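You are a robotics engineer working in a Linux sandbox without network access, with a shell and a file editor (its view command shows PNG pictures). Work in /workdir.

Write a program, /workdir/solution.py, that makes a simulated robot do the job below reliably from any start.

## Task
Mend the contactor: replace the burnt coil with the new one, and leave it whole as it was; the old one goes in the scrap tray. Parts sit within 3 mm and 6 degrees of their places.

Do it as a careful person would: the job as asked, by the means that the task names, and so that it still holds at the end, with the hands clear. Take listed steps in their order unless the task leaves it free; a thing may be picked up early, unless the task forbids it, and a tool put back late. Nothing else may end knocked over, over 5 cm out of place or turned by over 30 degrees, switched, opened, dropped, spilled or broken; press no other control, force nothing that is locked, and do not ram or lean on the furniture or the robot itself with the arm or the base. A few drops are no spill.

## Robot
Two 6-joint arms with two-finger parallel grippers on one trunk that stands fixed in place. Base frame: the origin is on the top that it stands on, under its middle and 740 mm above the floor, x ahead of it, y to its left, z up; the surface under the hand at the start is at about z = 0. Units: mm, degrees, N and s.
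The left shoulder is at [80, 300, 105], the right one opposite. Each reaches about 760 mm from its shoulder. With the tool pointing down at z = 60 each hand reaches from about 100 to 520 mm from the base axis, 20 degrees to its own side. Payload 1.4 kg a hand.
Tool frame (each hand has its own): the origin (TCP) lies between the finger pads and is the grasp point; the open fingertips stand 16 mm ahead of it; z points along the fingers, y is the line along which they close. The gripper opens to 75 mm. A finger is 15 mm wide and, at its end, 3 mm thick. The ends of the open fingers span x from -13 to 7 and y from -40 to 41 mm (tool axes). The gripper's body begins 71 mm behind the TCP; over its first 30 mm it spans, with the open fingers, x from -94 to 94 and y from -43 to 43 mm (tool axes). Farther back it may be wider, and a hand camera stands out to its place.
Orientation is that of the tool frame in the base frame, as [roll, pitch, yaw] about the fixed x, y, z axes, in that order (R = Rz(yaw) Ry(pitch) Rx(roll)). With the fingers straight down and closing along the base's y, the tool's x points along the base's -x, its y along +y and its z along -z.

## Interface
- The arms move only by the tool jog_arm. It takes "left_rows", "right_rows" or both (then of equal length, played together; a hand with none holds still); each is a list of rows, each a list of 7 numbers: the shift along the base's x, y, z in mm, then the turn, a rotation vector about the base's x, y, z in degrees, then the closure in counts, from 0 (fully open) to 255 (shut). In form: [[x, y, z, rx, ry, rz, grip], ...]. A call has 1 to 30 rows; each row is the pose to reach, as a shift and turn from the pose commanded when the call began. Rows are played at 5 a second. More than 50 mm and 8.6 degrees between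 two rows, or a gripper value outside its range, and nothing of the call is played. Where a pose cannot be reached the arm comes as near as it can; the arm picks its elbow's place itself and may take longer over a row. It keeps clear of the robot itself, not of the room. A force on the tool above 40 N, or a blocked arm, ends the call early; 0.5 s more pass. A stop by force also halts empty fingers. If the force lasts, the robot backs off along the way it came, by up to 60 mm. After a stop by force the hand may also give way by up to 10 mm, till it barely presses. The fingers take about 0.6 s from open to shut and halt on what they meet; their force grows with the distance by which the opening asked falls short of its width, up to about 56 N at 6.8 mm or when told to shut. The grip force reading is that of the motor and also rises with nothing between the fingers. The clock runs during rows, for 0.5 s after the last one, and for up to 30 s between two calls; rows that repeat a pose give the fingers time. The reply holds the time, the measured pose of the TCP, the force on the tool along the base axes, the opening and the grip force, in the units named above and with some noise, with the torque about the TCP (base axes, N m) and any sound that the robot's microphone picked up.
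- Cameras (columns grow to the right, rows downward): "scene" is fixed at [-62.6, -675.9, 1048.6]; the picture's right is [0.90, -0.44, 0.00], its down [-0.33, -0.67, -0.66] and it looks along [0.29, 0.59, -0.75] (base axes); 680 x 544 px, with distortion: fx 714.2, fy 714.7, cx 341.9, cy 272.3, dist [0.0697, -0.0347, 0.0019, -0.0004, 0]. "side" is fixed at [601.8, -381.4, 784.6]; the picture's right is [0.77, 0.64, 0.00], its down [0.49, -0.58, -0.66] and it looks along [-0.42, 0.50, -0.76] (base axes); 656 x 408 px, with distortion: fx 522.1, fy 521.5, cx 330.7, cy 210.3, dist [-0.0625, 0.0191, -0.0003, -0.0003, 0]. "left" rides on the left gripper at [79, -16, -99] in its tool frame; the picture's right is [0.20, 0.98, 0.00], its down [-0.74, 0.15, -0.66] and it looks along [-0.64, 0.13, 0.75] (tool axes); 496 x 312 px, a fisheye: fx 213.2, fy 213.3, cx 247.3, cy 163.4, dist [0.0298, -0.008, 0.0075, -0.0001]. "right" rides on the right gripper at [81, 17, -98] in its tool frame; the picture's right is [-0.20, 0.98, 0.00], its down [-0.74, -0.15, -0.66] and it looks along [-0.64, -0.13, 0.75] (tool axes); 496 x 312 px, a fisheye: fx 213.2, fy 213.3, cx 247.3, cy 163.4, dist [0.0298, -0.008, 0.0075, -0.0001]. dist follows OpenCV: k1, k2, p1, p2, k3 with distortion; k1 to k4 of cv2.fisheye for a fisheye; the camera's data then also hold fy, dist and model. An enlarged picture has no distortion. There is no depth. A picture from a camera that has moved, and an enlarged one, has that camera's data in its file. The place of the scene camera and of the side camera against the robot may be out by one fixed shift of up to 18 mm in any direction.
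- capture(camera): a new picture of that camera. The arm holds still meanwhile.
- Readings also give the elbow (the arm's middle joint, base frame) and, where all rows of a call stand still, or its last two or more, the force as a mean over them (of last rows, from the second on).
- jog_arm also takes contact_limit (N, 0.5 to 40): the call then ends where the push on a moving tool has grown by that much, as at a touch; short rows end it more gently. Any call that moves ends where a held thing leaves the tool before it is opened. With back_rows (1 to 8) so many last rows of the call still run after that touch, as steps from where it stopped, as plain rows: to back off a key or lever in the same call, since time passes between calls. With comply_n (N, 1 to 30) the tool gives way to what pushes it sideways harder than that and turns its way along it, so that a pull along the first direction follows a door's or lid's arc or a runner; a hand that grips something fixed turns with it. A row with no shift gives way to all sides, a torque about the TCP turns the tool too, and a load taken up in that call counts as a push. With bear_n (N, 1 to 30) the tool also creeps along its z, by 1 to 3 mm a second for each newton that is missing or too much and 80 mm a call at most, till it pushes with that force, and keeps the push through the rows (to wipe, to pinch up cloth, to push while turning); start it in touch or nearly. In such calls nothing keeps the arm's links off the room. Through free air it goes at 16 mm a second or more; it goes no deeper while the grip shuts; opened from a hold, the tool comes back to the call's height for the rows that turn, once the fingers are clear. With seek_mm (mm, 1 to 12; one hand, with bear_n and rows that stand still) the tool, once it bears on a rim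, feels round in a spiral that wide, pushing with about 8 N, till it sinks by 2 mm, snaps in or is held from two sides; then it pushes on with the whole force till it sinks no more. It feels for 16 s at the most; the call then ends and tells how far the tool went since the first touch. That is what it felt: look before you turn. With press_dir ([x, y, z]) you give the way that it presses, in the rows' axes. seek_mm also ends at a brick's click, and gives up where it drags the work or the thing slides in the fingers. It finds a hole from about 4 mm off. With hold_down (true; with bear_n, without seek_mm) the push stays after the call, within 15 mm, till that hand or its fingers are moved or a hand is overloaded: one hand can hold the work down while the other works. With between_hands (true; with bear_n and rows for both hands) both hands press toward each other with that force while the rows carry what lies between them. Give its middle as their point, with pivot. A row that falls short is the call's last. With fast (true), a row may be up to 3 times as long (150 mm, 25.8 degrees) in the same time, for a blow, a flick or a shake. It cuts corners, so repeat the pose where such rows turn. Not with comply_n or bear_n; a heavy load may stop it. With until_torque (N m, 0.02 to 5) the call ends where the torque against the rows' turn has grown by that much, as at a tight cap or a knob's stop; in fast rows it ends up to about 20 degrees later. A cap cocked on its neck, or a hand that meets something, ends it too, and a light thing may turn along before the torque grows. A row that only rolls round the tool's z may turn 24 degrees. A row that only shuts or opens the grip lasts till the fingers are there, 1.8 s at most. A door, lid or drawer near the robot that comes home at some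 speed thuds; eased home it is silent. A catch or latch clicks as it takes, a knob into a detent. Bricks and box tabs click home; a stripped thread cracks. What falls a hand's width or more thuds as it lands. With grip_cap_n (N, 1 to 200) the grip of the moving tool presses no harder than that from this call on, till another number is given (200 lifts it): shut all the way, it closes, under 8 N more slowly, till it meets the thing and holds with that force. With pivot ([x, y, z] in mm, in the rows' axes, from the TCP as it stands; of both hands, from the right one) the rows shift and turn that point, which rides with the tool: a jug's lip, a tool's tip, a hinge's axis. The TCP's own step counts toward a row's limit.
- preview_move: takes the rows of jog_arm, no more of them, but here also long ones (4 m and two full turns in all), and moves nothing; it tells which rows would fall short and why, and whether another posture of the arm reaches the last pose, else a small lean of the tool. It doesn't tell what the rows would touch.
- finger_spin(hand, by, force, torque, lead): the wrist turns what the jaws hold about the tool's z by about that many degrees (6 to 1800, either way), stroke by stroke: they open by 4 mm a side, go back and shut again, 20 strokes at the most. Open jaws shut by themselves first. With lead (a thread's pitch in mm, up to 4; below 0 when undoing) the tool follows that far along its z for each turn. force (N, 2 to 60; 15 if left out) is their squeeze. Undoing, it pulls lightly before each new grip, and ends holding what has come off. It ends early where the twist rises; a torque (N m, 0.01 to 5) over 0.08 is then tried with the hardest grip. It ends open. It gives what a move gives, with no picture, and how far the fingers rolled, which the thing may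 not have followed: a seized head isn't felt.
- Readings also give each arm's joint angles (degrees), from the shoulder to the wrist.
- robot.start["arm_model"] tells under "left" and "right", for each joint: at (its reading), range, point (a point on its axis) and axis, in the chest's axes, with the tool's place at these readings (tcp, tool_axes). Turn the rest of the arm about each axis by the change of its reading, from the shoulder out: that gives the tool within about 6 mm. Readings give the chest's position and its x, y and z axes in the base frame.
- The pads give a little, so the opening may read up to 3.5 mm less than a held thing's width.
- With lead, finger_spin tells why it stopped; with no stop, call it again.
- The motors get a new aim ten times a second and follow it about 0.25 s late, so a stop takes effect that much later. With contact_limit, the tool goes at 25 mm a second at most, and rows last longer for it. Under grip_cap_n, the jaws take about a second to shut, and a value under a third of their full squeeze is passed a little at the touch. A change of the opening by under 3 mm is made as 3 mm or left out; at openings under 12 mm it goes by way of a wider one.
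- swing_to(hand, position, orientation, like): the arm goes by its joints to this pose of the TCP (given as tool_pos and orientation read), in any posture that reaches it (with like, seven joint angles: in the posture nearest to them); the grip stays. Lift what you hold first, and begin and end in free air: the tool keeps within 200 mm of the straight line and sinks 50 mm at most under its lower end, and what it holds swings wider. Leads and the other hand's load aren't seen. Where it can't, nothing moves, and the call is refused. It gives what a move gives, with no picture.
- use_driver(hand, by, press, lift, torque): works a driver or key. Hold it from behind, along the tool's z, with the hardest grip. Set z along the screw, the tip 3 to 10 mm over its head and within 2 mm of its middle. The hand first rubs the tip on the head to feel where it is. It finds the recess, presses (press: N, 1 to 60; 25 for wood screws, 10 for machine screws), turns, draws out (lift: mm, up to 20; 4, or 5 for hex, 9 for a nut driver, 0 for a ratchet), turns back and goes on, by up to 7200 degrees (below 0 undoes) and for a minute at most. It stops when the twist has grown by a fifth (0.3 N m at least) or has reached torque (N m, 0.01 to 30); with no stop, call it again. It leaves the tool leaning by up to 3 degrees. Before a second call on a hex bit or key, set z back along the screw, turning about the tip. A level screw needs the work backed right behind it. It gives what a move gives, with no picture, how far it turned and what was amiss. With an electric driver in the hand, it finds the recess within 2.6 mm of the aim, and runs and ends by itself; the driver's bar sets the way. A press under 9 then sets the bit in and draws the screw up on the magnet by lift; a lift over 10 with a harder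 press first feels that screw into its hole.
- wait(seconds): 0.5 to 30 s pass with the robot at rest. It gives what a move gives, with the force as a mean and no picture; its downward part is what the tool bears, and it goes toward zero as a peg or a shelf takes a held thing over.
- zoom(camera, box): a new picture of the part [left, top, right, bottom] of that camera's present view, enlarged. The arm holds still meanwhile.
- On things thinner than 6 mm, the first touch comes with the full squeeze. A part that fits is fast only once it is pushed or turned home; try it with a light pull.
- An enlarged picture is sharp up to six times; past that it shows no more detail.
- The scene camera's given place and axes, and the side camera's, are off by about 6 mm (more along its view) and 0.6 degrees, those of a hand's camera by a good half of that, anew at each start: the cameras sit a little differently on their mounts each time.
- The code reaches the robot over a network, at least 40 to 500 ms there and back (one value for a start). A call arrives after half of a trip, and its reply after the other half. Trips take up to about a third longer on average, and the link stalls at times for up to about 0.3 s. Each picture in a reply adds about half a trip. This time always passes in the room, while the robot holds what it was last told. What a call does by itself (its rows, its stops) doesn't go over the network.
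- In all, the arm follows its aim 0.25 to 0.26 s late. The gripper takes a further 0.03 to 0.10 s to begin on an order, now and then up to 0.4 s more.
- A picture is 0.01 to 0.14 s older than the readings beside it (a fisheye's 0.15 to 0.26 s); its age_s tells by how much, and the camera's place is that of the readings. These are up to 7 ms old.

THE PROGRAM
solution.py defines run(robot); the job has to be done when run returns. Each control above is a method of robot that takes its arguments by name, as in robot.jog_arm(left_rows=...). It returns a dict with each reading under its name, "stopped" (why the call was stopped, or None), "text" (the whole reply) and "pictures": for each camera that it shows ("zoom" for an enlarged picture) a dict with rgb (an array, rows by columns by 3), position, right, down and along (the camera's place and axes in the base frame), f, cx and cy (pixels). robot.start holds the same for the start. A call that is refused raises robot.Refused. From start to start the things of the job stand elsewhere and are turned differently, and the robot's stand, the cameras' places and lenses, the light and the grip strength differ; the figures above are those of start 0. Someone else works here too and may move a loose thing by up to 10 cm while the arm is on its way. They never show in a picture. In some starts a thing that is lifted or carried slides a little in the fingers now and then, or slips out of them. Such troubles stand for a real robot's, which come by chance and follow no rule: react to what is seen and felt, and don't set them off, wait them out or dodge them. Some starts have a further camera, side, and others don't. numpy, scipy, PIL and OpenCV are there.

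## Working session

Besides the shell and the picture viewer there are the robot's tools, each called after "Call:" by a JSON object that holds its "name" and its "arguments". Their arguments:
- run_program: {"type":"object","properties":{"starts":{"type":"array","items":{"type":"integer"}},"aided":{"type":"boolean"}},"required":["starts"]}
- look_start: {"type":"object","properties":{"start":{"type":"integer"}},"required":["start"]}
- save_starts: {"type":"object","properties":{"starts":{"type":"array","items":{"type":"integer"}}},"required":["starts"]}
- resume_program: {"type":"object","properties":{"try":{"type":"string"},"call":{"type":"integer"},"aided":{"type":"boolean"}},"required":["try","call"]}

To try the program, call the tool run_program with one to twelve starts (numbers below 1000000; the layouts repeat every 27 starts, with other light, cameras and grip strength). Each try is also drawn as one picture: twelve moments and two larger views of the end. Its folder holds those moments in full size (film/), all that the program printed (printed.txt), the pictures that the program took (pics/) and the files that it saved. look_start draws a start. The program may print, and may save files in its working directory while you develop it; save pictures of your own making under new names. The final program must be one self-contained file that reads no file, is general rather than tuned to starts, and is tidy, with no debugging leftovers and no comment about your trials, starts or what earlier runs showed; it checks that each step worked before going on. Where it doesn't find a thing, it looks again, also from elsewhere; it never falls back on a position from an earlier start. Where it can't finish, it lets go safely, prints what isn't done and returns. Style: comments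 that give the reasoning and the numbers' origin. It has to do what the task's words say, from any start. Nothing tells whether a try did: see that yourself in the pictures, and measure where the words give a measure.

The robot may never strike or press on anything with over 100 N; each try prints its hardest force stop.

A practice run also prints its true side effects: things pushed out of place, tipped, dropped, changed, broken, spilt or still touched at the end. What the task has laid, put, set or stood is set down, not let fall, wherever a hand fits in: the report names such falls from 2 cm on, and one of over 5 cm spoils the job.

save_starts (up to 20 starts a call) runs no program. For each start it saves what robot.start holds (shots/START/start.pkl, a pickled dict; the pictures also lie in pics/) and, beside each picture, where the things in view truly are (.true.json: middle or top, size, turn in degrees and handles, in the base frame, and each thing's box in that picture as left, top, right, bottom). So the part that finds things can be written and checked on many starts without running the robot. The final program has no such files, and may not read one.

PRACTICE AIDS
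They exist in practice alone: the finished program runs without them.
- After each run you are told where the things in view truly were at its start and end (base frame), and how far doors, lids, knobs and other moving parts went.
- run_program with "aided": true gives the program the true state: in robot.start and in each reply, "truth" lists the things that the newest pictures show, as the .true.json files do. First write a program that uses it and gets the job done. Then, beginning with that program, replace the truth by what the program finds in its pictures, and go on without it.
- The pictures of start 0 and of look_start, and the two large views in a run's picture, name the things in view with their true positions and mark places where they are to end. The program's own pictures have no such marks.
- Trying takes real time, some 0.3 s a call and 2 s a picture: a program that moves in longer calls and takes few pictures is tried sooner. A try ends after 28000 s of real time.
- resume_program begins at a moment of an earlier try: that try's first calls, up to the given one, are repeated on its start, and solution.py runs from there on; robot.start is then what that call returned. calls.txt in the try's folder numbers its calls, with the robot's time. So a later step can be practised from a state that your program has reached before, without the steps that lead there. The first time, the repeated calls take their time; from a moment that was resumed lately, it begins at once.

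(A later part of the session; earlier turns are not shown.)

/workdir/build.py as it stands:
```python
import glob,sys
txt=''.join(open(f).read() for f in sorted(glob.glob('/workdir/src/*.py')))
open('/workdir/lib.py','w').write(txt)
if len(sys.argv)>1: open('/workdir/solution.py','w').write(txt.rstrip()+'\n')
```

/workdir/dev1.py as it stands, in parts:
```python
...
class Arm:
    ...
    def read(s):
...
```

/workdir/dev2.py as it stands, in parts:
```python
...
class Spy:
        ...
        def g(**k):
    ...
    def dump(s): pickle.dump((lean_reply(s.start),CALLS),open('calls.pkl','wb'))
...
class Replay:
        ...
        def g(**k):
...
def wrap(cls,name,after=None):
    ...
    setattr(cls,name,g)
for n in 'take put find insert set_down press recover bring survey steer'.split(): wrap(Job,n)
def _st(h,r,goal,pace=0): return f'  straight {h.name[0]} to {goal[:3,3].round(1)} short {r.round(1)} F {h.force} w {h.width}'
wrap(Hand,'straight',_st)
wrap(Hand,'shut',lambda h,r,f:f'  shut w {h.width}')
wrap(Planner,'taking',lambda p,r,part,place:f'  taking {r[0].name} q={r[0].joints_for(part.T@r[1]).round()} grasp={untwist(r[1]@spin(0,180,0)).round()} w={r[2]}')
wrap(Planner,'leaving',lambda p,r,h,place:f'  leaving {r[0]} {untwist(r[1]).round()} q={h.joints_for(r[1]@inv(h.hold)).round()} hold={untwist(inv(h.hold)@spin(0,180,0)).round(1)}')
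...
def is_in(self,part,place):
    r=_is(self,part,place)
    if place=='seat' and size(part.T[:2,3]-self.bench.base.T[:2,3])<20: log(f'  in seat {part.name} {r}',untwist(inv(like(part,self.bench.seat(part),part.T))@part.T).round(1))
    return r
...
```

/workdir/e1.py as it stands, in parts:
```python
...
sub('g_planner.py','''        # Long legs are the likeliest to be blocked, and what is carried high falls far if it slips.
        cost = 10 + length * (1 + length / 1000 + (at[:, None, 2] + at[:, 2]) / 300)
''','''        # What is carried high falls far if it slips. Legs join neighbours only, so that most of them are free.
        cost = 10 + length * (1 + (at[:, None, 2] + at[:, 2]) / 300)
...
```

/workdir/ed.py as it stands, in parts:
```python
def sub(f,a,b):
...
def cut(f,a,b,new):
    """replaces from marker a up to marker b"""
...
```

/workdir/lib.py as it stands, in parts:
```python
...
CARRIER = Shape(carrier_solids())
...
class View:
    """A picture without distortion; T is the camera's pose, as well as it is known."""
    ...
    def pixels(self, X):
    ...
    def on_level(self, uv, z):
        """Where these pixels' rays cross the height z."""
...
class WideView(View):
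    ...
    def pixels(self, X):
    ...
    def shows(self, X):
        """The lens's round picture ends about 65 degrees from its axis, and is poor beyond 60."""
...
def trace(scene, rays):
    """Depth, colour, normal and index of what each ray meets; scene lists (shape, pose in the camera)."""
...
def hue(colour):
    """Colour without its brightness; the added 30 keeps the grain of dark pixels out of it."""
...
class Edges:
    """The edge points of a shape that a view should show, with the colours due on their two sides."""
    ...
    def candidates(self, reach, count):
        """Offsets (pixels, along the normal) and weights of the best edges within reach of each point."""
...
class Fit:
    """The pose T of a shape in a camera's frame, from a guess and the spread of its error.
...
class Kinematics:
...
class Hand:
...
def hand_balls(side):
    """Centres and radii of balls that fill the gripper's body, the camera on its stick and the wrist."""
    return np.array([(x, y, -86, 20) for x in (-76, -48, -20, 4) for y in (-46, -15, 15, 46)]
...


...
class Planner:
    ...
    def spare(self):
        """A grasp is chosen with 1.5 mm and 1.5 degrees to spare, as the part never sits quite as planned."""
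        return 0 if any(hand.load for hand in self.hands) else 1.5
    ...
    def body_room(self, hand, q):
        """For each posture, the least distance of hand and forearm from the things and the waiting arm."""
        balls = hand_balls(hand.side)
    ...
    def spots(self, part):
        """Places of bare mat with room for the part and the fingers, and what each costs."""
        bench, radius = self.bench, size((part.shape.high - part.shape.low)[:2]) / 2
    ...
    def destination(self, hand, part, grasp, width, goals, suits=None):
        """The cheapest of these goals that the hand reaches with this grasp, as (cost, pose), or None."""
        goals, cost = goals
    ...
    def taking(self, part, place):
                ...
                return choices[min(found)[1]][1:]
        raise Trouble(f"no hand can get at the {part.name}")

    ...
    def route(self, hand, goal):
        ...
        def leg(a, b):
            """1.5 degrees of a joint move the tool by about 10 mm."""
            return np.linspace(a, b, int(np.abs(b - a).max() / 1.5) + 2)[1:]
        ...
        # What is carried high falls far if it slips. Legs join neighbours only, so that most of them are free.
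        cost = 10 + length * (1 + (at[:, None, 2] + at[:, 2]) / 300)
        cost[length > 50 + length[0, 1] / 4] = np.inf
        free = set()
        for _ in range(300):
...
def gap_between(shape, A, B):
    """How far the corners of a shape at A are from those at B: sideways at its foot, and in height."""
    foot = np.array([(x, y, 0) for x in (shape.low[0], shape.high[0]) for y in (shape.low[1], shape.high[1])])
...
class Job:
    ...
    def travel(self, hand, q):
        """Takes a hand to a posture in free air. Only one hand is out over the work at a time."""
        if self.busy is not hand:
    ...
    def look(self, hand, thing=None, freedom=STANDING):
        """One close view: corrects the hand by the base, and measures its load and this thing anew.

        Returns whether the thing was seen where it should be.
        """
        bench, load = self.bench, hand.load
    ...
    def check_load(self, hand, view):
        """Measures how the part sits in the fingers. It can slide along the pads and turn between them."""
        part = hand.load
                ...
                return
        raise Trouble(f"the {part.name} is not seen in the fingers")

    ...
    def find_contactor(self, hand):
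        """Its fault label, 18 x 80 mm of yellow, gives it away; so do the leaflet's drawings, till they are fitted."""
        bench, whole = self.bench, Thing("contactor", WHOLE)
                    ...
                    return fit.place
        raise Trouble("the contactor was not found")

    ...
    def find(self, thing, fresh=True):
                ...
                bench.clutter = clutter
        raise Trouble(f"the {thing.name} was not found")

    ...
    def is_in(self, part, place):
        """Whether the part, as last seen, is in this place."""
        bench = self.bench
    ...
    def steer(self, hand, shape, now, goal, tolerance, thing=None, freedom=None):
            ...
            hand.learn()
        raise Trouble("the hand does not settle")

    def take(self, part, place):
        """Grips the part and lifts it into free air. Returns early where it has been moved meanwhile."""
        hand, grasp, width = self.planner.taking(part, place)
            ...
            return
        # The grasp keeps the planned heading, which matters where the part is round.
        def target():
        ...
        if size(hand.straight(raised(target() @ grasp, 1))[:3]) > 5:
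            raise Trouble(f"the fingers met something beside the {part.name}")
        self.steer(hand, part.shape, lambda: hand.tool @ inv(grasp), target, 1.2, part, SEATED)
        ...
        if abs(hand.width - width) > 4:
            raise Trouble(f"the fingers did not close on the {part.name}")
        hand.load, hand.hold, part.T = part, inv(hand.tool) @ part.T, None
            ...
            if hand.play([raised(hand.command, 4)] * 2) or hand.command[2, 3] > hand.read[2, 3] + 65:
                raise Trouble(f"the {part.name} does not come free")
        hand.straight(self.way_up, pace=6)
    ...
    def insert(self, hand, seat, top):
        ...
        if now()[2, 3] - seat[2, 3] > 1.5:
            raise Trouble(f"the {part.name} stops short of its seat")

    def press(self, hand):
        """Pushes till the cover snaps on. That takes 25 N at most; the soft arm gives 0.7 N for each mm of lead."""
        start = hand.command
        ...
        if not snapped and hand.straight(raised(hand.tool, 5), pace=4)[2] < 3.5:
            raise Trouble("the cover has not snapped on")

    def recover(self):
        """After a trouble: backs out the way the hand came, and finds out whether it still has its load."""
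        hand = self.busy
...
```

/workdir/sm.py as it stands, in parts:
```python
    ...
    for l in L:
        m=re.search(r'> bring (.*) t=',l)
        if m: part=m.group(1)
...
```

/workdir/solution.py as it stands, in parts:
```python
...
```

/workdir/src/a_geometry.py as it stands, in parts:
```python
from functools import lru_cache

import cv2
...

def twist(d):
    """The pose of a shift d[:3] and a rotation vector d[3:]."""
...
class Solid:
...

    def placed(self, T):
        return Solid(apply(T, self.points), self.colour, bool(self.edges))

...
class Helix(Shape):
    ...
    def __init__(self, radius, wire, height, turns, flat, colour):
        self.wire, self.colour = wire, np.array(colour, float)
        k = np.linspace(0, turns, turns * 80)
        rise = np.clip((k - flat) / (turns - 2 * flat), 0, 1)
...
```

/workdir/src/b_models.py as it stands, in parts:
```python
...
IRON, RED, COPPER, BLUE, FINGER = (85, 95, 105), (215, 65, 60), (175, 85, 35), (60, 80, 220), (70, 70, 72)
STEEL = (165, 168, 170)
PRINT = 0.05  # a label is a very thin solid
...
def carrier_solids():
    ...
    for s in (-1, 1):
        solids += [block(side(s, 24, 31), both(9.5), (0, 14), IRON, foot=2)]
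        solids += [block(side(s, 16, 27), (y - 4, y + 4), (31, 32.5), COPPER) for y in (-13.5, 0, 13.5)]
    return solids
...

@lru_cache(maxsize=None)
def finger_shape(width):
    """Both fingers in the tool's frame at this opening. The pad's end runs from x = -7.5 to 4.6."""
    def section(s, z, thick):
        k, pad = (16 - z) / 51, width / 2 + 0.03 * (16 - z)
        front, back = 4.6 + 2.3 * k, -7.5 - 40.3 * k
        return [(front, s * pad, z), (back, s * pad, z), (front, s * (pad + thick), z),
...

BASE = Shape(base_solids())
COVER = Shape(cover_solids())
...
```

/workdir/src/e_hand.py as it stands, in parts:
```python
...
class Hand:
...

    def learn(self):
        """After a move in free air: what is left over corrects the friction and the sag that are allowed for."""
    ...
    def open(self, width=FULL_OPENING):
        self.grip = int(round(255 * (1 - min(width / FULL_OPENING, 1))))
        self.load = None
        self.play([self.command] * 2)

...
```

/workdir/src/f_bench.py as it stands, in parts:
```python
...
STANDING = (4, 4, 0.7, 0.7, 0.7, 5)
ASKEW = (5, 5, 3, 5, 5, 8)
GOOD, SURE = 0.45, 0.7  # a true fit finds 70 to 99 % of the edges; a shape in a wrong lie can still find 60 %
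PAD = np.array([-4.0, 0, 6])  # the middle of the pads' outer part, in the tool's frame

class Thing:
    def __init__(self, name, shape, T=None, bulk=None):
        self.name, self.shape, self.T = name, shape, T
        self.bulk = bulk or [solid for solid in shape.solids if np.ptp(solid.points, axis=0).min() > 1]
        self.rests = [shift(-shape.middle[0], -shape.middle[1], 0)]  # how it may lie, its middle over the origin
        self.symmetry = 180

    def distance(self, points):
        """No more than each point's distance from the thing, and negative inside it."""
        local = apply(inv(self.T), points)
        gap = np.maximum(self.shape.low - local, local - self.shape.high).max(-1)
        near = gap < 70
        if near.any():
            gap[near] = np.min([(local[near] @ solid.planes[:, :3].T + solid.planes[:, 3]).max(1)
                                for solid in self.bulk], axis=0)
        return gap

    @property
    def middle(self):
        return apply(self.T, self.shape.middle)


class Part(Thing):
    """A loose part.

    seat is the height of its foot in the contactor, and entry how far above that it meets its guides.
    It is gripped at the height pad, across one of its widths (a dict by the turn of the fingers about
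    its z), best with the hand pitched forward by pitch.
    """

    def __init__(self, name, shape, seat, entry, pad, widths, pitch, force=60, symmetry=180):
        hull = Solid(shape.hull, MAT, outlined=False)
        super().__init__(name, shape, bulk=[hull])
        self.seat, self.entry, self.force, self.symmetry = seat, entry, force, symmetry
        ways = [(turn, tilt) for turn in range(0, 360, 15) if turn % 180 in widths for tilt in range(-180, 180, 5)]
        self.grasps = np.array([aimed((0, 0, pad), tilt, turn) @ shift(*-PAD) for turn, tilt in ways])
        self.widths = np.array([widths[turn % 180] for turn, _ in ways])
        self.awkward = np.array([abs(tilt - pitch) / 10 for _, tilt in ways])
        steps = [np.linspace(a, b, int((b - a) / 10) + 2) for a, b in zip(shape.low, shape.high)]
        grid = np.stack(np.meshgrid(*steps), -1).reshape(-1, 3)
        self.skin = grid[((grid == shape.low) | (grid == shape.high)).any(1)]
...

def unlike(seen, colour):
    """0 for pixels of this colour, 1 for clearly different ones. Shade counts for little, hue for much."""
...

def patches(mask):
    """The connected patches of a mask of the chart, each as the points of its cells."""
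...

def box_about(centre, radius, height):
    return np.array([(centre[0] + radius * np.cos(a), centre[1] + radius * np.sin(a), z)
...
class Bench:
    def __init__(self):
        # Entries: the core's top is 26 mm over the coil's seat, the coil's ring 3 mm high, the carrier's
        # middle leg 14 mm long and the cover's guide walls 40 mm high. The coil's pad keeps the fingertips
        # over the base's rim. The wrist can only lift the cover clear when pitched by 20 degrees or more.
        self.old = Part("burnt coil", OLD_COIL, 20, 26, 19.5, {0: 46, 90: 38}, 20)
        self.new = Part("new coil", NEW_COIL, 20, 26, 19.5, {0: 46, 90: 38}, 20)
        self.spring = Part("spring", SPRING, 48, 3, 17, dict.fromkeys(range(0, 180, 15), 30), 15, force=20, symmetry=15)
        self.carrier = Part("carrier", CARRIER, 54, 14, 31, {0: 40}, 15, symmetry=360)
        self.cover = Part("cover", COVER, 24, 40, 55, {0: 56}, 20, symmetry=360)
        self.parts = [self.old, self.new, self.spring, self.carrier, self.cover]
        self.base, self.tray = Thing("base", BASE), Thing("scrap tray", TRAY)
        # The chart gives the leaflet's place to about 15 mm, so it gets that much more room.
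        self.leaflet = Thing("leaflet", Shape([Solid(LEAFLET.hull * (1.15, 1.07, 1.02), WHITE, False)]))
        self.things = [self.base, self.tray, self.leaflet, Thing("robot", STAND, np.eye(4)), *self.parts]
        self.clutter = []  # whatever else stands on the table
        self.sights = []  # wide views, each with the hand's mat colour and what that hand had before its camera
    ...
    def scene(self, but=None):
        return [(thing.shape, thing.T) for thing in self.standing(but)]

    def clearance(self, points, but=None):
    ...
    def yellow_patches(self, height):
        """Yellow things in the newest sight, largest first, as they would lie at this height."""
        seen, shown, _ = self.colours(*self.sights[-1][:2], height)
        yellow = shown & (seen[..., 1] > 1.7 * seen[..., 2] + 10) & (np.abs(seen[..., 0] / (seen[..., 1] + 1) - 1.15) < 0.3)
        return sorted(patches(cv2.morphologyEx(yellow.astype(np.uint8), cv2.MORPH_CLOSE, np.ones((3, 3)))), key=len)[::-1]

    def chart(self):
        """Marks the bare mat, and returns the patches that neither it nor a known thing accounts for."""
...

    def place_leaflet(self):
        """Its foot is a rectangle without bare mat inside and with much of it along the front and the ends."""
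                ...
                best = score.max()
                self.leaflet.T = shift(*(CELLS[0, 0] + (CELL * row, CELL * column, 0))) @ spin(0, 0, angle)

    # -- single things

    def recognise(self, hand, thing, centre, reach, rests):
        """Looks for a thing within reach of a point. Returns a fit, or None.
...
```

```bash
cd /workdir && awk '/bring spring seat/{p=1} p' runs/021_start6/log.txt | grep -v "fit BASE\|route" | sed 's/ straight//; s/short//' | awk '/put /{p=1} p' | head -42 | cut -c1-140; cat > t23.py <<'E'
from dev2 import *
D=pickle.load(open('v/carrier.pkl','rb'));ims=[]
for v,T,o in (D[0],D[3],D[-1]):
    v=View(dict(rgb=v.rgb,f=v.f,cx=v.centre[0],cy=v.centre[1],right=v.T[:3,0],down=v.T[:3,1],along=v.T[:3,2],position=v.T[:3,3]),min(1,4*T[2,3]/v.f))
    f=Fit(v,CARRIER,T,[1,1,1,1,1,1],o);e=Edges(v,CARRIER,f.T,o);off,w=e.candidates(4,3);ok=(w*np.exp(-.5*(off/.9)**2)).max(1)>.15
    lo,hi=e.uv.min(0)-8,e.uv.max(0)+8;s=420/(hi-lo).max()
    im=cv2.warpAffine(v.rgb[:,:,::-1].copy(),np.array([[s,0,-lo[0]*s],[0,s,-lo[1]*s]]),(420,420),flags=cv2.INTER_CUBIC)
    for p,k,u in zip((e.uv-lo)*s,ok,e.sure): cv2.circle(im,tuple(map(int,p.round())),2 if u and not k else 1,(0,255,0) if k else (0,255,255) if u else (255,255,255),-1)
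    ims.append(im);print(f.quality)
cv2.imwrite('v/a.png',np.hstack(ims))
E
python3 t23.py
```

```text
[206] > put left seat t=387.2
[206]   leaving seat [347. -19.  48.   0.   0.  -3.] q=[48. 33. 74. 60. 95.  9.] hold=[ -4.6   2.7  22.8  -4.4 -14.6 -33.3]
[207] > insert left   t=394.2
[207] > steer left     t=394.2
[208]     fit SPRING q=0.79 n=587 f=457 d=[-0.5  0.2  0.4 -0.2  0.2 -0.3]
[208]     gap 2.09 0.91
[209]   l to [342.7 -16.4  95.5]  [-2.2 -2.  -0.2 -0.1  0.1 -0. ] F [ 2.8 -4.4  1.6] w 28.8
[210]     fit SPRING q=0.77 n=589 f=454 d=[-0.  -0.  -0.  -0.1  0.1 -0.3]
[210]     gap 1.85 0.47
[210] > steer left     t=396.4
[211]     fit SPRING q=0.77 n=588 f=455 d=[ 0.1  0.1 -0.   0.1 -0.1 -0.3]
[211]     gap 1.94 19.89
[212]   l to [342.6 -16.4  76. ]  [ 0.  -0.5  2.2 -0.1 -0.1  0.2] F [-1.   0.7 -0.1] w 28.8
[213]     fit SPRING q=0.80 n=587 f=432 d=[-0.  -0.1  0.1  0.2 -0.5 -0.1]
[213]     gap 1.05 -2.12
[214]   l to [342.8 -16.3  76. ]  [-0.  -1.9  2.  -0.3 -0.   0. ] F [ 2.7 -2.1  0.7] w 28.8
[215]     fit SPRING q=0.80 n=587 f=431 d=[ 0.1 -0.1 -0.1 -0.3 -0.2 -0. ]
[215]     gap 3.42 -2.18
[216]   l to [342.8 -16.3  76.1]  [-0.1 -0.3 -1.4  0.2  0.2  0. ] F [-2.2  2.2 -1.8] w 28.8
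[217]     fit SPRING q=0.81 n=586 f=442 d=[ 0.   0.1 -0.   0.7  0.1 -0.2]
[217]     gap 1.26 1.70
[218]   l to [342.8 -16.1  76.1]  [-1.  -0.9  1.5 -0.2 -0.1 -0.1] F [-0.9  0.3 -1. ] w 28.8
[219]     fit SPRING q=0.82 n=593 f=434 d=[ 0.3 -0.1 -0.2 -0.6 -0.2 -0.2]
[219]     gap 1.65 -1.29
[220]   l to [342.5 -16.2  76.3]  [-0.8 -1.6 -0.3  0.   0.1 -0.2] F [ 0.9 -1.5  0. ] w 28.8
[221]     fit SPRING q=0.82 n=592 f=438 d=[-0.7  0.4  0.5  0.4  0.6 -0.3]
[221]     gap 1.46 0.89
[222]   l to [343.  -16.5  75.7]  [ 0.5 -0.9  1.5 -0.3 -0.2 -0.1] F [ 1.6 -1.7  0.2] w 28.8
[223]     fit SPRING q=0.84 n=583 f=432 d=[ 0.4 -0.3 -0.3  0.1 -0.3 -0.1]
[223]     gap 0.92 -1.73
[224]   l to [342.7 -16.2  76. ]  [-0.4  0.5 -1.6  0.1  0.1 -0. ] F [-1.4  2.6 -0.9] w 28.8
[225]     fit SPRING q=0.84 n=595 f=442 d=[ 0.   0.1 -0.  -0.1  0.1 -0.4]
[225]     gap 0.80 1.43
[226]   l to [342.6 -16.3  72.5]  [ 0.2  0.2 -0.4  0.   0.2  0.1] F [ 0.2  0.7 -0.2] w 28.8
[227]   l to [342.6 -16.3  68. ]  [-0.3  0.1 -4.8  0.2  0.1 -0.1] F [ 0.5 -1.6  1.6] w 28.8
[228]   l to [342.6 -16.3  67.8]  [-0.5  0.3 -4.7  0.2  0.1  0. ] F [-0.3 -1.5  3. ] w 28.8
[230]     fit SPRING q=0.78 n=590 f=431 d=[-0.1 -0.   0.2  0.1 -0.2 -0.1]
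[230] !! TROUBLE in insert: the spring stops  of its seat
[230] > recover  t=420.3
[232]   l to [341.  -17.7  95.8]  [-1.1 -1.   1.1 -0.1 -0.1 -0.1] F [ 2.7 -2.9  0.8] w 28.8
[232] > put left seat t=424.1
[232]   leaving seat [347. -19.  48.   0.   0. -18.] q=[48. 33. 73. 60. 91. -3.] hold=[ -4.1   2.4  22.4  -4.3 -14.3 -31. ]
0.7609561752988048
0.5844594594594594
0.7545126353790613
```

View /workdir/v/a.png

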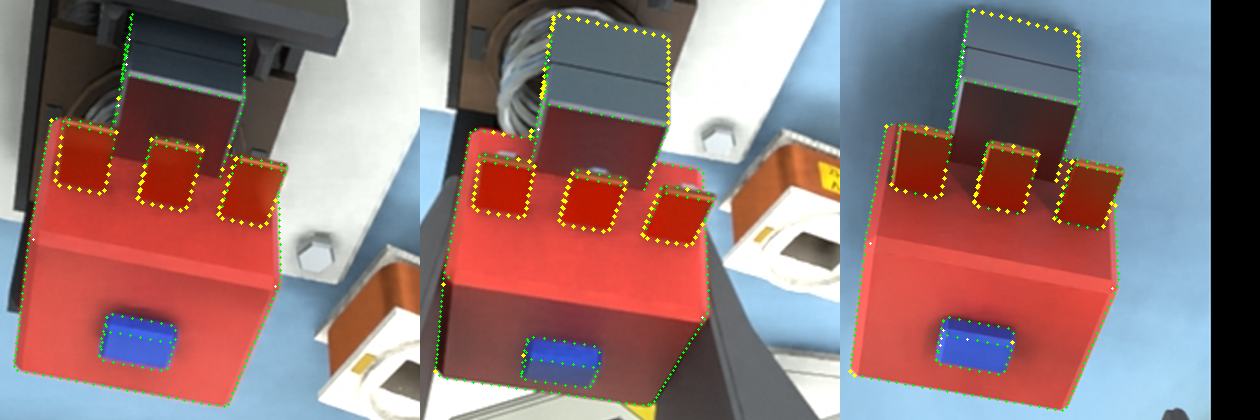

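```bash
cd /workdir && cp lib.py v/lib21.py && cat > t24.py <<'E'
import sys,importlib.util
from dev2 import *
import dev2
R=[]
_f=Hand.follow
def f(h,path,pace):
    q0,l,s=h.q.copy(),h.lead.copy(),h.sag.copy();_f(h,path,pace)
    R.append(dict(S=S,n=N[0],hand=h.name,q0=q0,aim=h.aim,sense=h.sense,lead=l,sag=s,q=h.q.copy(),pace=pace,load=bool(h.load)))
Hand.follow=f
S=int(sys.argv[1])
j=Job(Replay(f'runs/021_start{S}'))
try: j.run()
except (End,Trouble): print(S,N[0])
pickle.dump(R,open(f'v/moves{S}.pkl','wb'))
E
git stash list >/dev/null 2>&1; python3 - <<'E'
s=open('/workdir/lib.py').read()
s=s.replace('''        cost = 10 + length * (1 + (at[:, None, 2] + at[:, 2]) / 300)
        cost[length > 50 + length[0, 1] / 4] = np.inf
''','''        cost = 10 + length * (1 + length / 1000 + (at[:, None, 2] + at[:, 2]) / 300)
''');open('/workdir/lib.py','w').write(s)
E
nproc; (python3 t24.py 6 & python3 t24.py 3 & wait); python3 build.py; cat > t25.py <<'E'
import pickle,numpy as np
np.set_printoptions(precision=2,suppress=True,linewidth=200)
R=pickle.load(open('v/moves6.pkl','rb'))
for r in R:
    if 207<=r['n']<=226:
        cmd=r['aim']+r['lead']*r['sense']+r['sag']
        print(r['n'],'want',(r['aim']-r['q0'])[:4],'miss',(r['aim']-r['q'])[:4],'cmd-q',(cmd-r['q'])[:4])
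print(R[-20]['lead'],R[-20]['sag'])
E
python3 t25.py
```

```text
2
spring: the spring stops short of its seat
spring: out of reach
spring: there is no place for the spring
6 274
new coil: no free way
3 205
207 want [ 45.78  20.45 -43.45  23.28] miss [ 0.22  0.06  0.07 -0.09] cmd-q [ 0.47  0.51 -0.37  0.09]
209 want [ 0.49  0.18 -0.09 -0.08] miss [ 0.35  0.03 -0.01  0.  ] cmd-q [ 0.69  0.51 -0.42 -0.31]
212 want [ 0.19 -0.02  4.54 -4.44] miss [ 0.03 -0.06 -0.4   0.34] cmd-q [ 0.51 -0.16  0.24  0.02]
214 want [-0.2   0.15 -0.71  0.46] miss [ 0.09  0.09 -0.59  0.26] cmd-q [-0.67  0.58 -1.    0.44]
216 want [ 0.33  0.56 -1.4   0.91] miss [ 0.02  0.32 -0.2   0.12] cmd-q [ 0.51  0.85 -0.88  0.41]
218 want [-0.3  -0.24  0.78 -0.66] miss [ 0.14 -0.22  0.03 -0.02] cmd-q [-0.58 -0.92  0.43 -0.23]
220 want [ 0.33  0.5  -1.13  1.06] miss [ 0.2   0.25 -0.34  0.15] cmd-q [ 0.7   0.91 -1.1   0.49]
222 want [ 0.12 -0.29  0.7  -0.93] miss [ 0.01 -0.1  -0.18 -0.04] cmd-q [ 0.59 -0.89  0.24 -0.26]
224 want [-0.16  0.06 -0.48  0.28] miss [ 0.01  0.    0.35 -0.21] cmd-q [-0.66 -0.03 -0.54  0.19]
226 want [ 0.13  0.03  1.07 -0.96] miss [-0.09  0.12 -0.09  0.08] cmd-q [ 0.5   0.08  0.26 -0.15]
[0.63 0.79 0.62 0.31 0.48 0.47] [-0.04 -0.04 -0.27  0.08 -0.04 -0.11]
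```

```bash
cd /workdir && cp -r src v/src21 && cat > e1.py <<'E'
from ed import *
sub('a_geometry.py','from functools import lru_cache\n','from collections import namedtuple\nfrom functools import lru_cache\nfrom itertools import product\n')
sub('a_geometry.py','''        self.wire, self.colour = wire, np.array(colour, float)
''','''        self.solids, self.wire, self.colour = [], wire, np.array(colour, float)
''')
sub('a_geometry.py','''    def placed(self, T):
''','''    def distance(self, points):
        """No more than each point's distance from the body, and negative inside it."""
        return (points @ self.planes[:, :3].T + self.planes[:, 3]).max(-1)

    def placed(self, T):
''')
sub('a_geometry.py','''def twist(d):''','''def carried(poses, points):
    """The same points for each of an array of poses."""
    return points @ poses[:, :3, :3].transpose(0, 2, 1) + poses[:, None, :3, 3]


def raised(T, height):
    return shift(0, 0, height) @ T


def twist(d):''')
sub('b_models.py','STEEL = (165, 168, 170)','STEEL, TAB = (165, 168, 170), (150, 35, 15)  # the carrier\'s copper tabs mirror its red block')
sub('b_models.py','(31, 32.5), COPPER)','(31, 32.5), TAB)')
sub('b_models.py','both(9.5), (0, 14), IRON, foot=2)]\n        solids +=','both(9.5), (0, 14), IRON, foot=0.6)]\n        solids +=')
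sub('b_models.py','''BASE = Shape(base_solids())''','''@lru_cache(maxsize=None)
def finger_points(width):
    return Shape(finger_shape(width).solids, step=4).points


BASE = Shape(base_solids())''')

# ---- hand
sub('e_hand.py','''    def learn(self):''','''    def nudge(self, goal, point):
        """A small move that must be exact at this point of the room.

        Each joint that moves comes to rest some 0.15 degrees off by chance. So only those are moved that
        leave the least error to be expected, with height and tilt counting less than the place.
        """
        weight = 1 / np.array([0.4, 0.4, 1.2, 1.0, 1.0, 0.7])

        def change(T):
            return weight * untwist(shift(*-point) @ T @ inv(self.tool) @ shift(*point))

        def outcome(joints):
            step = np.linalg.lstsq(J * joints, wanted, rcond=1e-6)[0]
            return size(wanted - J @ step) ** 2 + size(0.15 * J * joints) ** 2, list(step)
        J, wanted = np.array([change(T) for T in self.tool_at(self.q + 0.01 * np.eye(6))]).T / 0.01, change(goal)
        if size(wanted / weight) > 9:
            return self.straight(goal, pace=5)
        self.follow([self.q + min(outcome(joints) for joints in product((0, 1), repeat=6) if any(joints))[1]], pace=4)
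        return between(self.tool, goal)

    def learn(self):''')
sub('e_hand.py','''        self.grip = int(round(255 * (1 - min(width / FULL_OPENING, 1))))
        self.load = None
''','''        self.grip, self.load = int(round(255 * (1 - min(width / FULL_OPENING, 1)))), None
''')

# ---- bench
cut('f_bench.py','''class Thing:''','''def unlike(''','''class Thing:
    """Something on the table. Unless it is known, its pose T is only a guess; in a hand it has none."""

    def __init__(self, name, shape, T=None, bulk=None):
        self.name, self.shape, self.T, self.known = name, shape, T, T is not None
        self.bulk = bulk or [solid for solid in shape.solids if np.ptp(solid.points, axis=0).min() > 1]
        self.rests = [shift(-shape.middle[0], -shape.middle[1], 0)]  # how it may lie, its middle over the origin
        self.radius = size(shape.high - shape.low) / 2

    def put_at(self, T, known=True):
        self.T, self.known = T, known

    def distance(self, points):
        """No more than each point's distance from the thing, and negative inside it."""
        local = apply(inv(self.T), points)
        gap = np.maximum(self.shape.low - local, local - self.shape.high).max(-1)
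        near = gap < 70
        if near.any():
            gap[near] = np.min([solid.distance(local[near]) for solid in self.bulk], axis=0)
        return gap

    @property
    def middle(self):
        return apply(self.T, self.shape.middle)

    @property
    def heights(self):
        return apply(self.T, self.shape.hull)[:, 2]

    def grounded(self, turn):
        """The pose with this orientation that touches the table, its middle over the origin."""
        T = pose(turn[:3, :3]) @ shift(*-self.shape.middle)
        return raised(T, -apply(T, self.shape.hull)[:, 2].min())


Hold = namedtuple("Hold", "turn width height cost")  # the fingers' turn about a part's z, and where their pads go


class Part(Thing):
    """A loose part.

    seat is the height of its foot in the contactor, and entry how far above that it meets its guides.
    It is best gripped with the hand pitched forward by pitch. It is as good as before when turned by symmetry.
    """

    def __init__(self, name, shape, seat, entry, holds, pitch, force=60, symmetry=180):
        hull = Solid(shape.hull, MAT, outlined=False)
        super().__init__(name, shape, bulk=[hull])
        self.seat, self.entry, self.force, self.symmetry = seat, entry, force, symmetry
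        self.round = not shape.solids
        ways = []
        for hold, back, tilt in product(holds, (0, 180), range(-180, 180, 5)):
            grasp = aimed((0, 0, hold.height), tilt, hold.turn + back) @ shift(*-PAD)
            fingers = apply(grasp, finger_points(hold.width + 1))
            if all(solid.distance(fingers).min() > -0.5 for solid in shape.solids):
                ways.append((grasp, hold.width, hold.cost + abs(tilt - pitch) / 10))
        self.grasps, self.widths, self.awkward = map(np.array, zip(*ways))
        steps = [np.linspace(a, b, int((b - a) / 10) + 2) for a, b in zip(shape.low, shape.high)]
        grid = np.stack(np.meshgrid(*steps), -1).reshape(-1, 3)
        self.skin = np.vstack([shape.hull, grid[(hull.distance(grid) < 1) & (hull.distance(grid) > -6)]])
        # It can lie on each face of its hull that its middle stands over. The spring's two ends are alike.
        for normal, offset in zip(hull.planes[:, :3], hull.planes[:, 3]):
            under = shape.middle - (normal @ shape.middle + offset) * normal
            if np.sort(hull.planes @ np.r_[under, 1])[-2] < -0.8 and -0.99 < normal[2] < (0.99 if self.round else 2):
                turn = Rotation.align_vectors([(0, 0, -1), (1, 0.3, 0)], [normal, (1, 0.3, 0.1)], weights=[1e6, 1])[0]
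                self.rests.append(self.grounded(turn.as_matrix()))

    def like(self, T, other):
        """The pose T, turned about the part's axis to the other's heading as far as that leaves the part the same."""
        turn = heading(inv(T) @ other)
        return T @ spin(0, 0, turn if self.round else self.symmetry * round(turn / self.symmetry))

    def toppling(self, lie):
        """Slants from which it drops onto this lie when let go: 0.65 of the way to where it would fall over."""
        corners = apply(lie, self.shape.hull)
        foot, height = corners[corners[:, 2] < 0.1], apply(lie, self.shape.middle)[2]
        ways = [v / size(v) for v in np.vstack([lie[:3, :3].T, -lie[:3, :3].T]) * (1, 1, 0) if size(v) > 0.8]
        return [self.grounded(spin(*0.65 * np.degrees(np.arctan2((foot @ v).max(), height)) * np.cross((0, 0, 1), v)) @ lie)
                for v in ways]


''')
cut('f_bench.py','''        # Entries: the core's top''','''        self.base, self.tray =''','''        # Entries: the core's top is 26 mm over the coil's seat, the coil's ring 3 mm high, the carrier's
        # middle leg 14 mm long and the cover's guide walls 40 mm high. The pads' heights keep the fingertips
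        # over the base's rim and the coil's ring. The wrist can only lift the cover clear when pitched by
        # 20 degrees or more. The costly holds are for a part that has fallen over. A harder squeeze than
        # 20 N can shoot the round spring out of the fingers.
        coil = [Hold(0, 46, 19.5, 0), Hold(90, 38, 19.5, 0)]
        self.old = Part("burnt coil", OLD_COIL, 20, 26, coil, 20)
        self.new = Part("new coil", NEW_COIL, 20, 26, coil, 20)
        self.spring = Part("spring", SPRING, 48, 3, [Hold(turn, 30, 17, 0) for turn in range(0, 180, 15)], 15, 20, 15)
        self.carrier = Part("carrier", CARRIER, 54, 14, [Hold(0, 40, 31, 0), Hold(90, 62, 14, 5)], 15, symmetry=360)
        self.cover = Part("cover", COVER, 24, 40, [Hold(0, 56, 55, 0), Hold(90, 45, 80, 5)], 20, symmetry=360)
        self.parts = [self.old, self.new, self.spring, self.carrier, self.cover]
''')
sub('f_bench.py','''        self.things = [self.base, self.tray, self.leaflet, Thing("robot", STAND, np.eye(4)), *self.parts]
''','''        self.stand = Thing("robot", STAND, np.eye(4))
        self.things = [self.base, self.tray, self.leaflet, self.stand, *self.parts]
''')
sub('f_bench.py','''        return [(thing.shape, thing.T) for thing in self.standing(but)]
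''','''        return [(thing.shape, thing.T) for thing in self.things if thing.known and thing is not but]
''')
cut('f_bench.py','''    def chart(self):''','''    def place_leaflet(self):''','''    def judge(self, view, mat, in_front):
        """The cells that a sight shows as bare mat, and those that no known thing comes near hiding in it."""
        seen, shown, X = self.colours(view, mat)
        hidden = np.zeros_like(shown)
        scene = in_front + [(shape, inv(view.T) @ T) for shape, T in self.scene()]
        hidden[shown] = trace(scene, X[shown] / X[shown][:, 2:])[3] >= 0
        like_mat = (np.linalg.norm(hue(seen) - hue(np.array(MAT)), axis=-1) < 0.04) & (seen.sum(-1) > 0.4 * sum(MAT))
        return shown & ~hidden & like_mat, shown & (cv2.dilate(hidden.astype(np.uint8), np.ones((5, 5))) == 0)

    def chart(self):
        """Marks the bare mat. Returns the middles of the patches that neither it nor a known thing accounts for."""
        self.bare, open_to_view = np.any([self.judge(*sight) for sight in self.sights], axis=0)
        # A larger patch is the table's edge, and a farther one is out of the hands' way.
        found = [patch for patch in patches(open_to_view & ~self.bare)
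                 if np.ptp(patch, axis=0).max() < 260 and patch[:, 0].min() < 560]
        # What is not known is taken as 55 mm high, and as a little wider than it shows.
        self.clutter = [Thing("something", Shape([Solid(np.vstack([patch + corner for corner in box_about((0, 0), 10, 55)]),
                                                        GREY, False)]), np.eye(4)) for patch in found]
        return [patch.mean(0) for patch in found]

    def strike_out(self, centre, radius):
        self.bare &= np.linalg.norm(CELLS[..., :2] - centre[:2], axis=-1) > radius

    def still_bare(self, hand, centre, radius):
        """Whether the mat is free there, as far as the hand can see past its load."""
        bare, open_to_view = self.judge(hand.capture(), hand.mat, hand.in_front())
        return not patches(open_to_view & ~bare & (np.linalg.norm(CELLS[..., :2] - centre[:2], axis=-1) < radius))

''')
cut('f_bench.py','''def patches(mask):''','''def box_about(''','''def patches(mask, least=4):
    """The connected patches of a mask of the chart that are so many cells wide, each as the points of its cells."""
    count, labels = cv2.connectedComponents(cv2.morphologyEx(mask.astype(np.uint8), cv2.MORPH_OPEN, np.ones((least, least))))
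    return [CELLS[labels == k] for k in range(1, count)]


''')
sub('f_bench.py','''        return sorted(patches(cv2.morphologyEx(yellow.astype(np.uint8), cv2.MORPH_CLOSE, np.ones((3, 3)))), key=len)[::-1]
''','''        return patches(cv2.morphologyEx(yellow.astype(np.uint8), cv2.MORPH_CLOSE, np.ones((3, 3))), least=1)
''')
sub('f_bench.py','"""Yellow things in the newest sight, largest first, as','"""Yellow things in the newest sight, as')
sub('f_bench.py','''                self.leaflet.T = shift(*(CELLS[0, 0] + (CELL * row, CELL * column, 0))) @ spin(0, 0, angle)
''','''                self.leaflet.put_at(shift(*(CELLS[0, 0] + (CELL * row, CELL * column, 0))) @ spin(0, 0, angle))
''')
cut('f_bench.py','''    def recognise(self''',None,'''    def lies(self, thing, centre):
        """Lists of the ways in which a thing may lie near a point, likeliest first, each with its freedom."""
        def headed(rests, step):
            return [spin(0, 0, turn) @ rest for rest in rests for turn in range(0, 360, step)]
        yield headed(thing.rests[:1], 15), LOOSE
        if isinstance(thing, Part) and thing.T is not None:
            # It may have come down on the contactor, at any height and tilted a little.
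            near = size((centre - self.base.middle)[:2]) < 150
            slants = [spin(x, y, z) @ thing.T for x, y in ((0, 0), (20, 0), (-20, 0), (0, 20), (0, -20)) for z in (-25, 0, 25)]
            yield [raised(thing.grounded(T), z) for T in slants for z in range(0, 101 if near else 1, 16)], ASKEW
            yield headed(thing.rests[1:], 20), ASKEW
            if near:
                yield [raised(T, z) for T in headed(thing.rests, 30) for z in (20, 42, 64)], ASKEW

    def recognise(self, hand, thing, centre, reach, lists):
        """Looks for a thing within reach of a point, in these lies. Returns a fit, or None.

        Its picture in each lie is slid over a close view; the best few matches are then fitted.
        """
        n, others = 124, self.scene(but=thing)
        top = max(thing.shape.high[2], 0 if thing.T is None else thing.heights.max())
        view = hand.zoom(box_about(centre, reach + 0.7 * thing.radius, top))
        seen = cv2.resize(view.smooth, (n, n), interpolation=cv2.INTER_AREA) * (MAT / hand.mat)
        uv = (np.stack(np.meshgrid(np.arange(n), np.arange(n)), -1).reshape(-1, 2) + 0.5) * view.rgb.shape[1::-1] / n - 0.5
        rays = view.rays(uv)
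        depth, behind, _, _ = trace([(shape, inv(view.T) @ T) for shape, T in others] + hand.in_front(), rays)
        # For each pixel: how high up the known thing is that it shows, and how ill that explains its colour.
        cover = view.T[2, 3] + np.minimum(depth, 1e4) * np.minimum(rays @ view.T[2, :3], -1e-3)
        unexplained = unlike(seen, behind.reshape(n, n, 3))

        @lru_cache(maxsize=None)
        def gain(colour, height):
            return ((unexplained - unlike(seen, colour)) * (cover.reshape(n, n) < height)).astype(np.float32)

        def match(lie):
            middle = np.r_[centre[:2], apply(lie, thing.shape.middle)[2]]
            anchor = np.abs(uv - view.pixels(apply(inv(view.T), middle))).sum(1).argmin()
            places = view.on_level(uv, middle[2])
            _, colours, _, hit = trace([(thing.shape, inv(view.T) @ shift(*centre[:2], 0) @ lie)], rays)
            score = np.zeros((n, n))
            for colour in map(tuple, np.unique(colours[hit == 0], axis=0)):
                mask = ((colours == colour).all(1) & (hit == 0)).reshape(n, n).astype(np.float32)
                score += cv2.filter2D(gain(colour, round(middle[2]) + 8), -1, mask,
                                      anchor=(int(anchor % n), int(anchor // n)), borderType=cv2.BORDER_CONSTANT)
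            score = np.where(np.linalg.norm(places - middle, axis=1) < reach, score.ravel(), 0)
            return score.max() * (score.max() > 0.1 * (hit == 0).sum()), shift(*places[score.argmax(), :2], 0) @ lie
        for lies, freedom in lists:
            matches = sorted(map(match, lies), key=lambda found: -found[0])[:8 if freedom is ASKEW else 4]
            fits = [hand.measure(view, thing.shape, T, freedom, others) for score, T in matches if score > 0]
            best = max(fits, key=lambda fit: fit.quality, default=None)
            if best and best.quality > GOOD:
                close = hand.zoom(apply(best.place, thing.shape.hull))
                for _ in range(2):
                    best = hand.measure(close, thing.shape, best.place, freedom, others)
                if best.quality > SURE:
                    return best
        return None


''')
sub('f_bench.py','ASKEW = (5, 5, 3, 5, 5, 8)','LOOSE = (6, 6, 0.5, 0.3, 0.3, 8)\nASKEW = (5, 5, 5, 7, 7, 8)')
E
python3 e1.py && cat > src/g_planner.py <<'E'
# ----------------------------------------------------------------------------------------------
# Planning: which hand, which grasp, where to set a part down, and the way there.
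# ----------------------------------------------------------------------------------------------

FREE_AIR = 12  # mm between a hand, or its load, and anything else before it may leave its upright path
CRUISE = 48  # mm over the table in between: that clears the tray and the coils wherever they have been moved

# The upright path to a grasp: how far the hand must rise from it, empty and loaded, and how wide it can open.
Column = namedtuple("Column", "empty loaded opening")
# Where a part may go: poses, their costs, and a test of a pose's index that is too slow to make for all.
Goals = namedtuple("Goals", "place poses costs suits", defaults=[lambda k: True])


def hand_balls(side):
    """Centres and radii of balls that fill the gripper's body, the camera on its stick and the wrist."""
    return np.array([(x, y, -86, 20) for x in (-76, -48, -20, 4) for y in (-46, -15, 15, 46)]
                    + [(30, -5 * side, -92, 12), (55, -11 * side, -95, 12), (79, -16 * side, -99, 20)]
                    + [(-44, 0, z, 45) for z in (-130, -170, -210, -250)], float)


class Planner:
    def __init__(self, bench, hands):
        self.bench, self.hands = bench, hands
        self.random = np.random.default_rng(0)
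        self.whim = 0  # grows with each failure, so that the next plan is not the same again

    @property
    def spare(self):
        """A grasp is chosen with 1.5 mm and 1.5 degrees to spare, as the part never sits quite as planned."""
        return 0 if any(hand.load for hand in self.hands) else 1.5

    def room(self, points, but=None):
        """Each point's distance from the table and the things."""
        return np.minimum(self.bench.clearance(points, but), points[..., 2])

    def body_room(self, hand, q):
        """For each posture, the least distance of hand and forearm from the things and the waiting arm."""
        balls = hand_balls(hand.side)
        forearm = carried(twist(hand.error[:6]) @ hand.arm.links(q)[2], np.linspace(*hand.arm.points[2:4], 6))
        centres = np.concatenate([carried(hand.tool_at(q), balls[:, :3]), forearm], axis=1)
        waiting = np.maximum(centres[..., 0] - 170, 220 + hand.side * centres[..., 1])
        return (np.minimum(self.room(centres), waiting) - np.r_[balls[:, 3], [50] * 6]).min(1)

    def strain(self, hand, tools):
        """What these poses cost: nearness to a joint's limit, a stretched or folded elbow, a joint turned far."""
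        q = hand.joints_for(tools)
        slack, elbow = hand.slack(q), q[..., 2]
        cost = (np.maximum(10 - slack, 0) / 3 + np.maximum(60 - elbow, 0) / 8 + np.maximum(elbow - 115, 0) / 5
                + np.maximum(q[..., 0] - 55, 0) / 8 + (q[..., 5] / 60) ** 2 + ((q[..., 4] - 90) / 40) ** 2)
        cost += self.whim * self.random.random(cost.shape)
        return np.where((slack > 1.5 + self.spare) & (elbow > 15 + 4 * self.spare), cost, np.inf)

    def column(self, hand, part, T, grasp, width):
        """The Column for this grasp of the part at T; None where it is blocked or out of reach."""
        lifts = np.arange(0, 135, 5)
        tools = np.array([raised(T @ grasp, lift) for lift in lifts])
        tools = tools[:np.cumprod(np.isfinite(self.strain(hand, tools))).sum()]
        if len(tools) < 3:
            return None
        was, part.T = part.T, T
        try:
            body = self.body_room(hand, hand.joints_for(tools))
            if body[0] < 2 + 2 * self.spare:
                return None
            shut, load = (self.room(carried(tools, points), part).min(1)
                          for points in (finger_points(round(width)), apply(inv(grasp), part.skin)))
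            # 10 mm free on each side of the part, or less where something stands near.
            for opening in (round(min(width + gap, FULL_OPENING)) for gap in (20, 13, 8)):
                wide = self.room(carried(tools, finger_points(opening)), part).min(1)
                span = np.vstack([np.linspace((0, -opening / 2, 16), (0, opening / 2, 16), 9), finger_points(opening)])
                over = part.distance(carried(tools, span)).min(1)
                tops = [np.min(rooms, axis=0) >= FREE_AIR for rooms in ((body, wide, over), (body, shut, load))]
                way = slice(0, max(top.argmax() for top in tops) + 1)
                if (all(top.any() for top in tops) and body[way].min() >= 2 + 2 * self.spare
                        and min(wide[way].min(), shut[way].min()) >= self.spare - 0.5):
                    return Column(*(lifts[top.argmax()] for top in tops), opening)
        finally:
            part.T = was
        return None

    @staticmethod
    def downward(part, T):
        """Indices of the grasps that come from above, within 55 degrees, and close about level."""
        tools = T @ part.grasps
        return np.flatnonzero((tools[:, 2, 2] < -0.57) & (np.abs(tools[:, 2, 1]) < 0.57))

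    def spots(self, part):
        """Places of bare mat with room for the part and the fingers, and what each costs."""
        bench, radius = self.bench, size((part.shape.high - part.shape.low)[:2]) / 2
        bare = CELL * cv2.distanceTransform(np.pad(bench.bare, 1).astype(np.uint8), cv2.DIST_L2, 5)[1:-1, 1:-1]
        points = CELLS[::6, ::6][(bare[::6, ::6] > radius + 12) & (CELLS[::6, ::6, 0] < 520)]
        gap = bench.clearance(points + (0, 0, 4), but=part) - radius
        offset = apply(inv(bench.base.T), points)
        # Close by, but not crowded, and not where the camera hangs while a hand is in the contactor.
        cost = (np.linalg.norm(offset, axis=1) / 60 + np.maximum(90 - gap, 0) / 10
                + 4 * ((np.abs(offset[:, 1]) < 90) & (offset[:, 0] > -220)) + np.maximum(offset[:, 0] - 30, 0) / 30)
        return points[gap > 25], cost[gap > 25]

    def goals(self, part, place, lies):
        """Goals for the part in its seat, or in one of these lies in the tray or on the table."""
        if place == "seat":
            turns = np.arange(0, 360, part.symmetry)
            # Even the round spring goes back as it was, where that is no trouble.
            return Goals(place, np.array([self.bench.seat(part) @ spin(0, 0, turn) for turn in turns]),
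                         part.round * np.minimum(turns, 360 - turns) / 20)
        if place == "tray":
            points, costs = apply(self.bench.tray.T, [(0, 0, 3), (30, 0, 3), (-30, 0, 3)]), np.array([0, 3, 3])
        else:
            points, costs = self.spots(part)
        turned = np.array([spin(0, 0, turn) @ lie for lie in lies for turn in range(0, 360, 30)])
        poses = np.tile(turned, (len(points), 1, 1))
        poses[:, :3, 3] += np.repeat(points, len(turned), axis=0)
        return Goals(place, poses, np.repeat(costs, len(turned)))

    def destination(self, hand, part, grasp, width, goals):
        """The cheapest of these goals that the hand reaches with this grasp, as (cost, pose), or None."""
        possible = np.flatnonzero(np.isfinite(goals.costs) & (goals.poses[:, 2] @ grasp[:, 2] < -0.57))
        if len(possible):
            costs = goals.costs[possible] + self.strain(hand, goals.poses[possible] @ grasp)
            for k in np.argsort(costs)[:min(np.isfinite(costs).sum(), 30)]:
                column = goals.suits(possible[k]) and self.column(hand, part, goals.poses[possible[k]], grasp, width)
                if column:
                    return costs[k] + (width + 20 - column.opening) / 4, goals.poses[possible[k]]
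        return None

    def stops(self, part, rests, onward, slanted=False):
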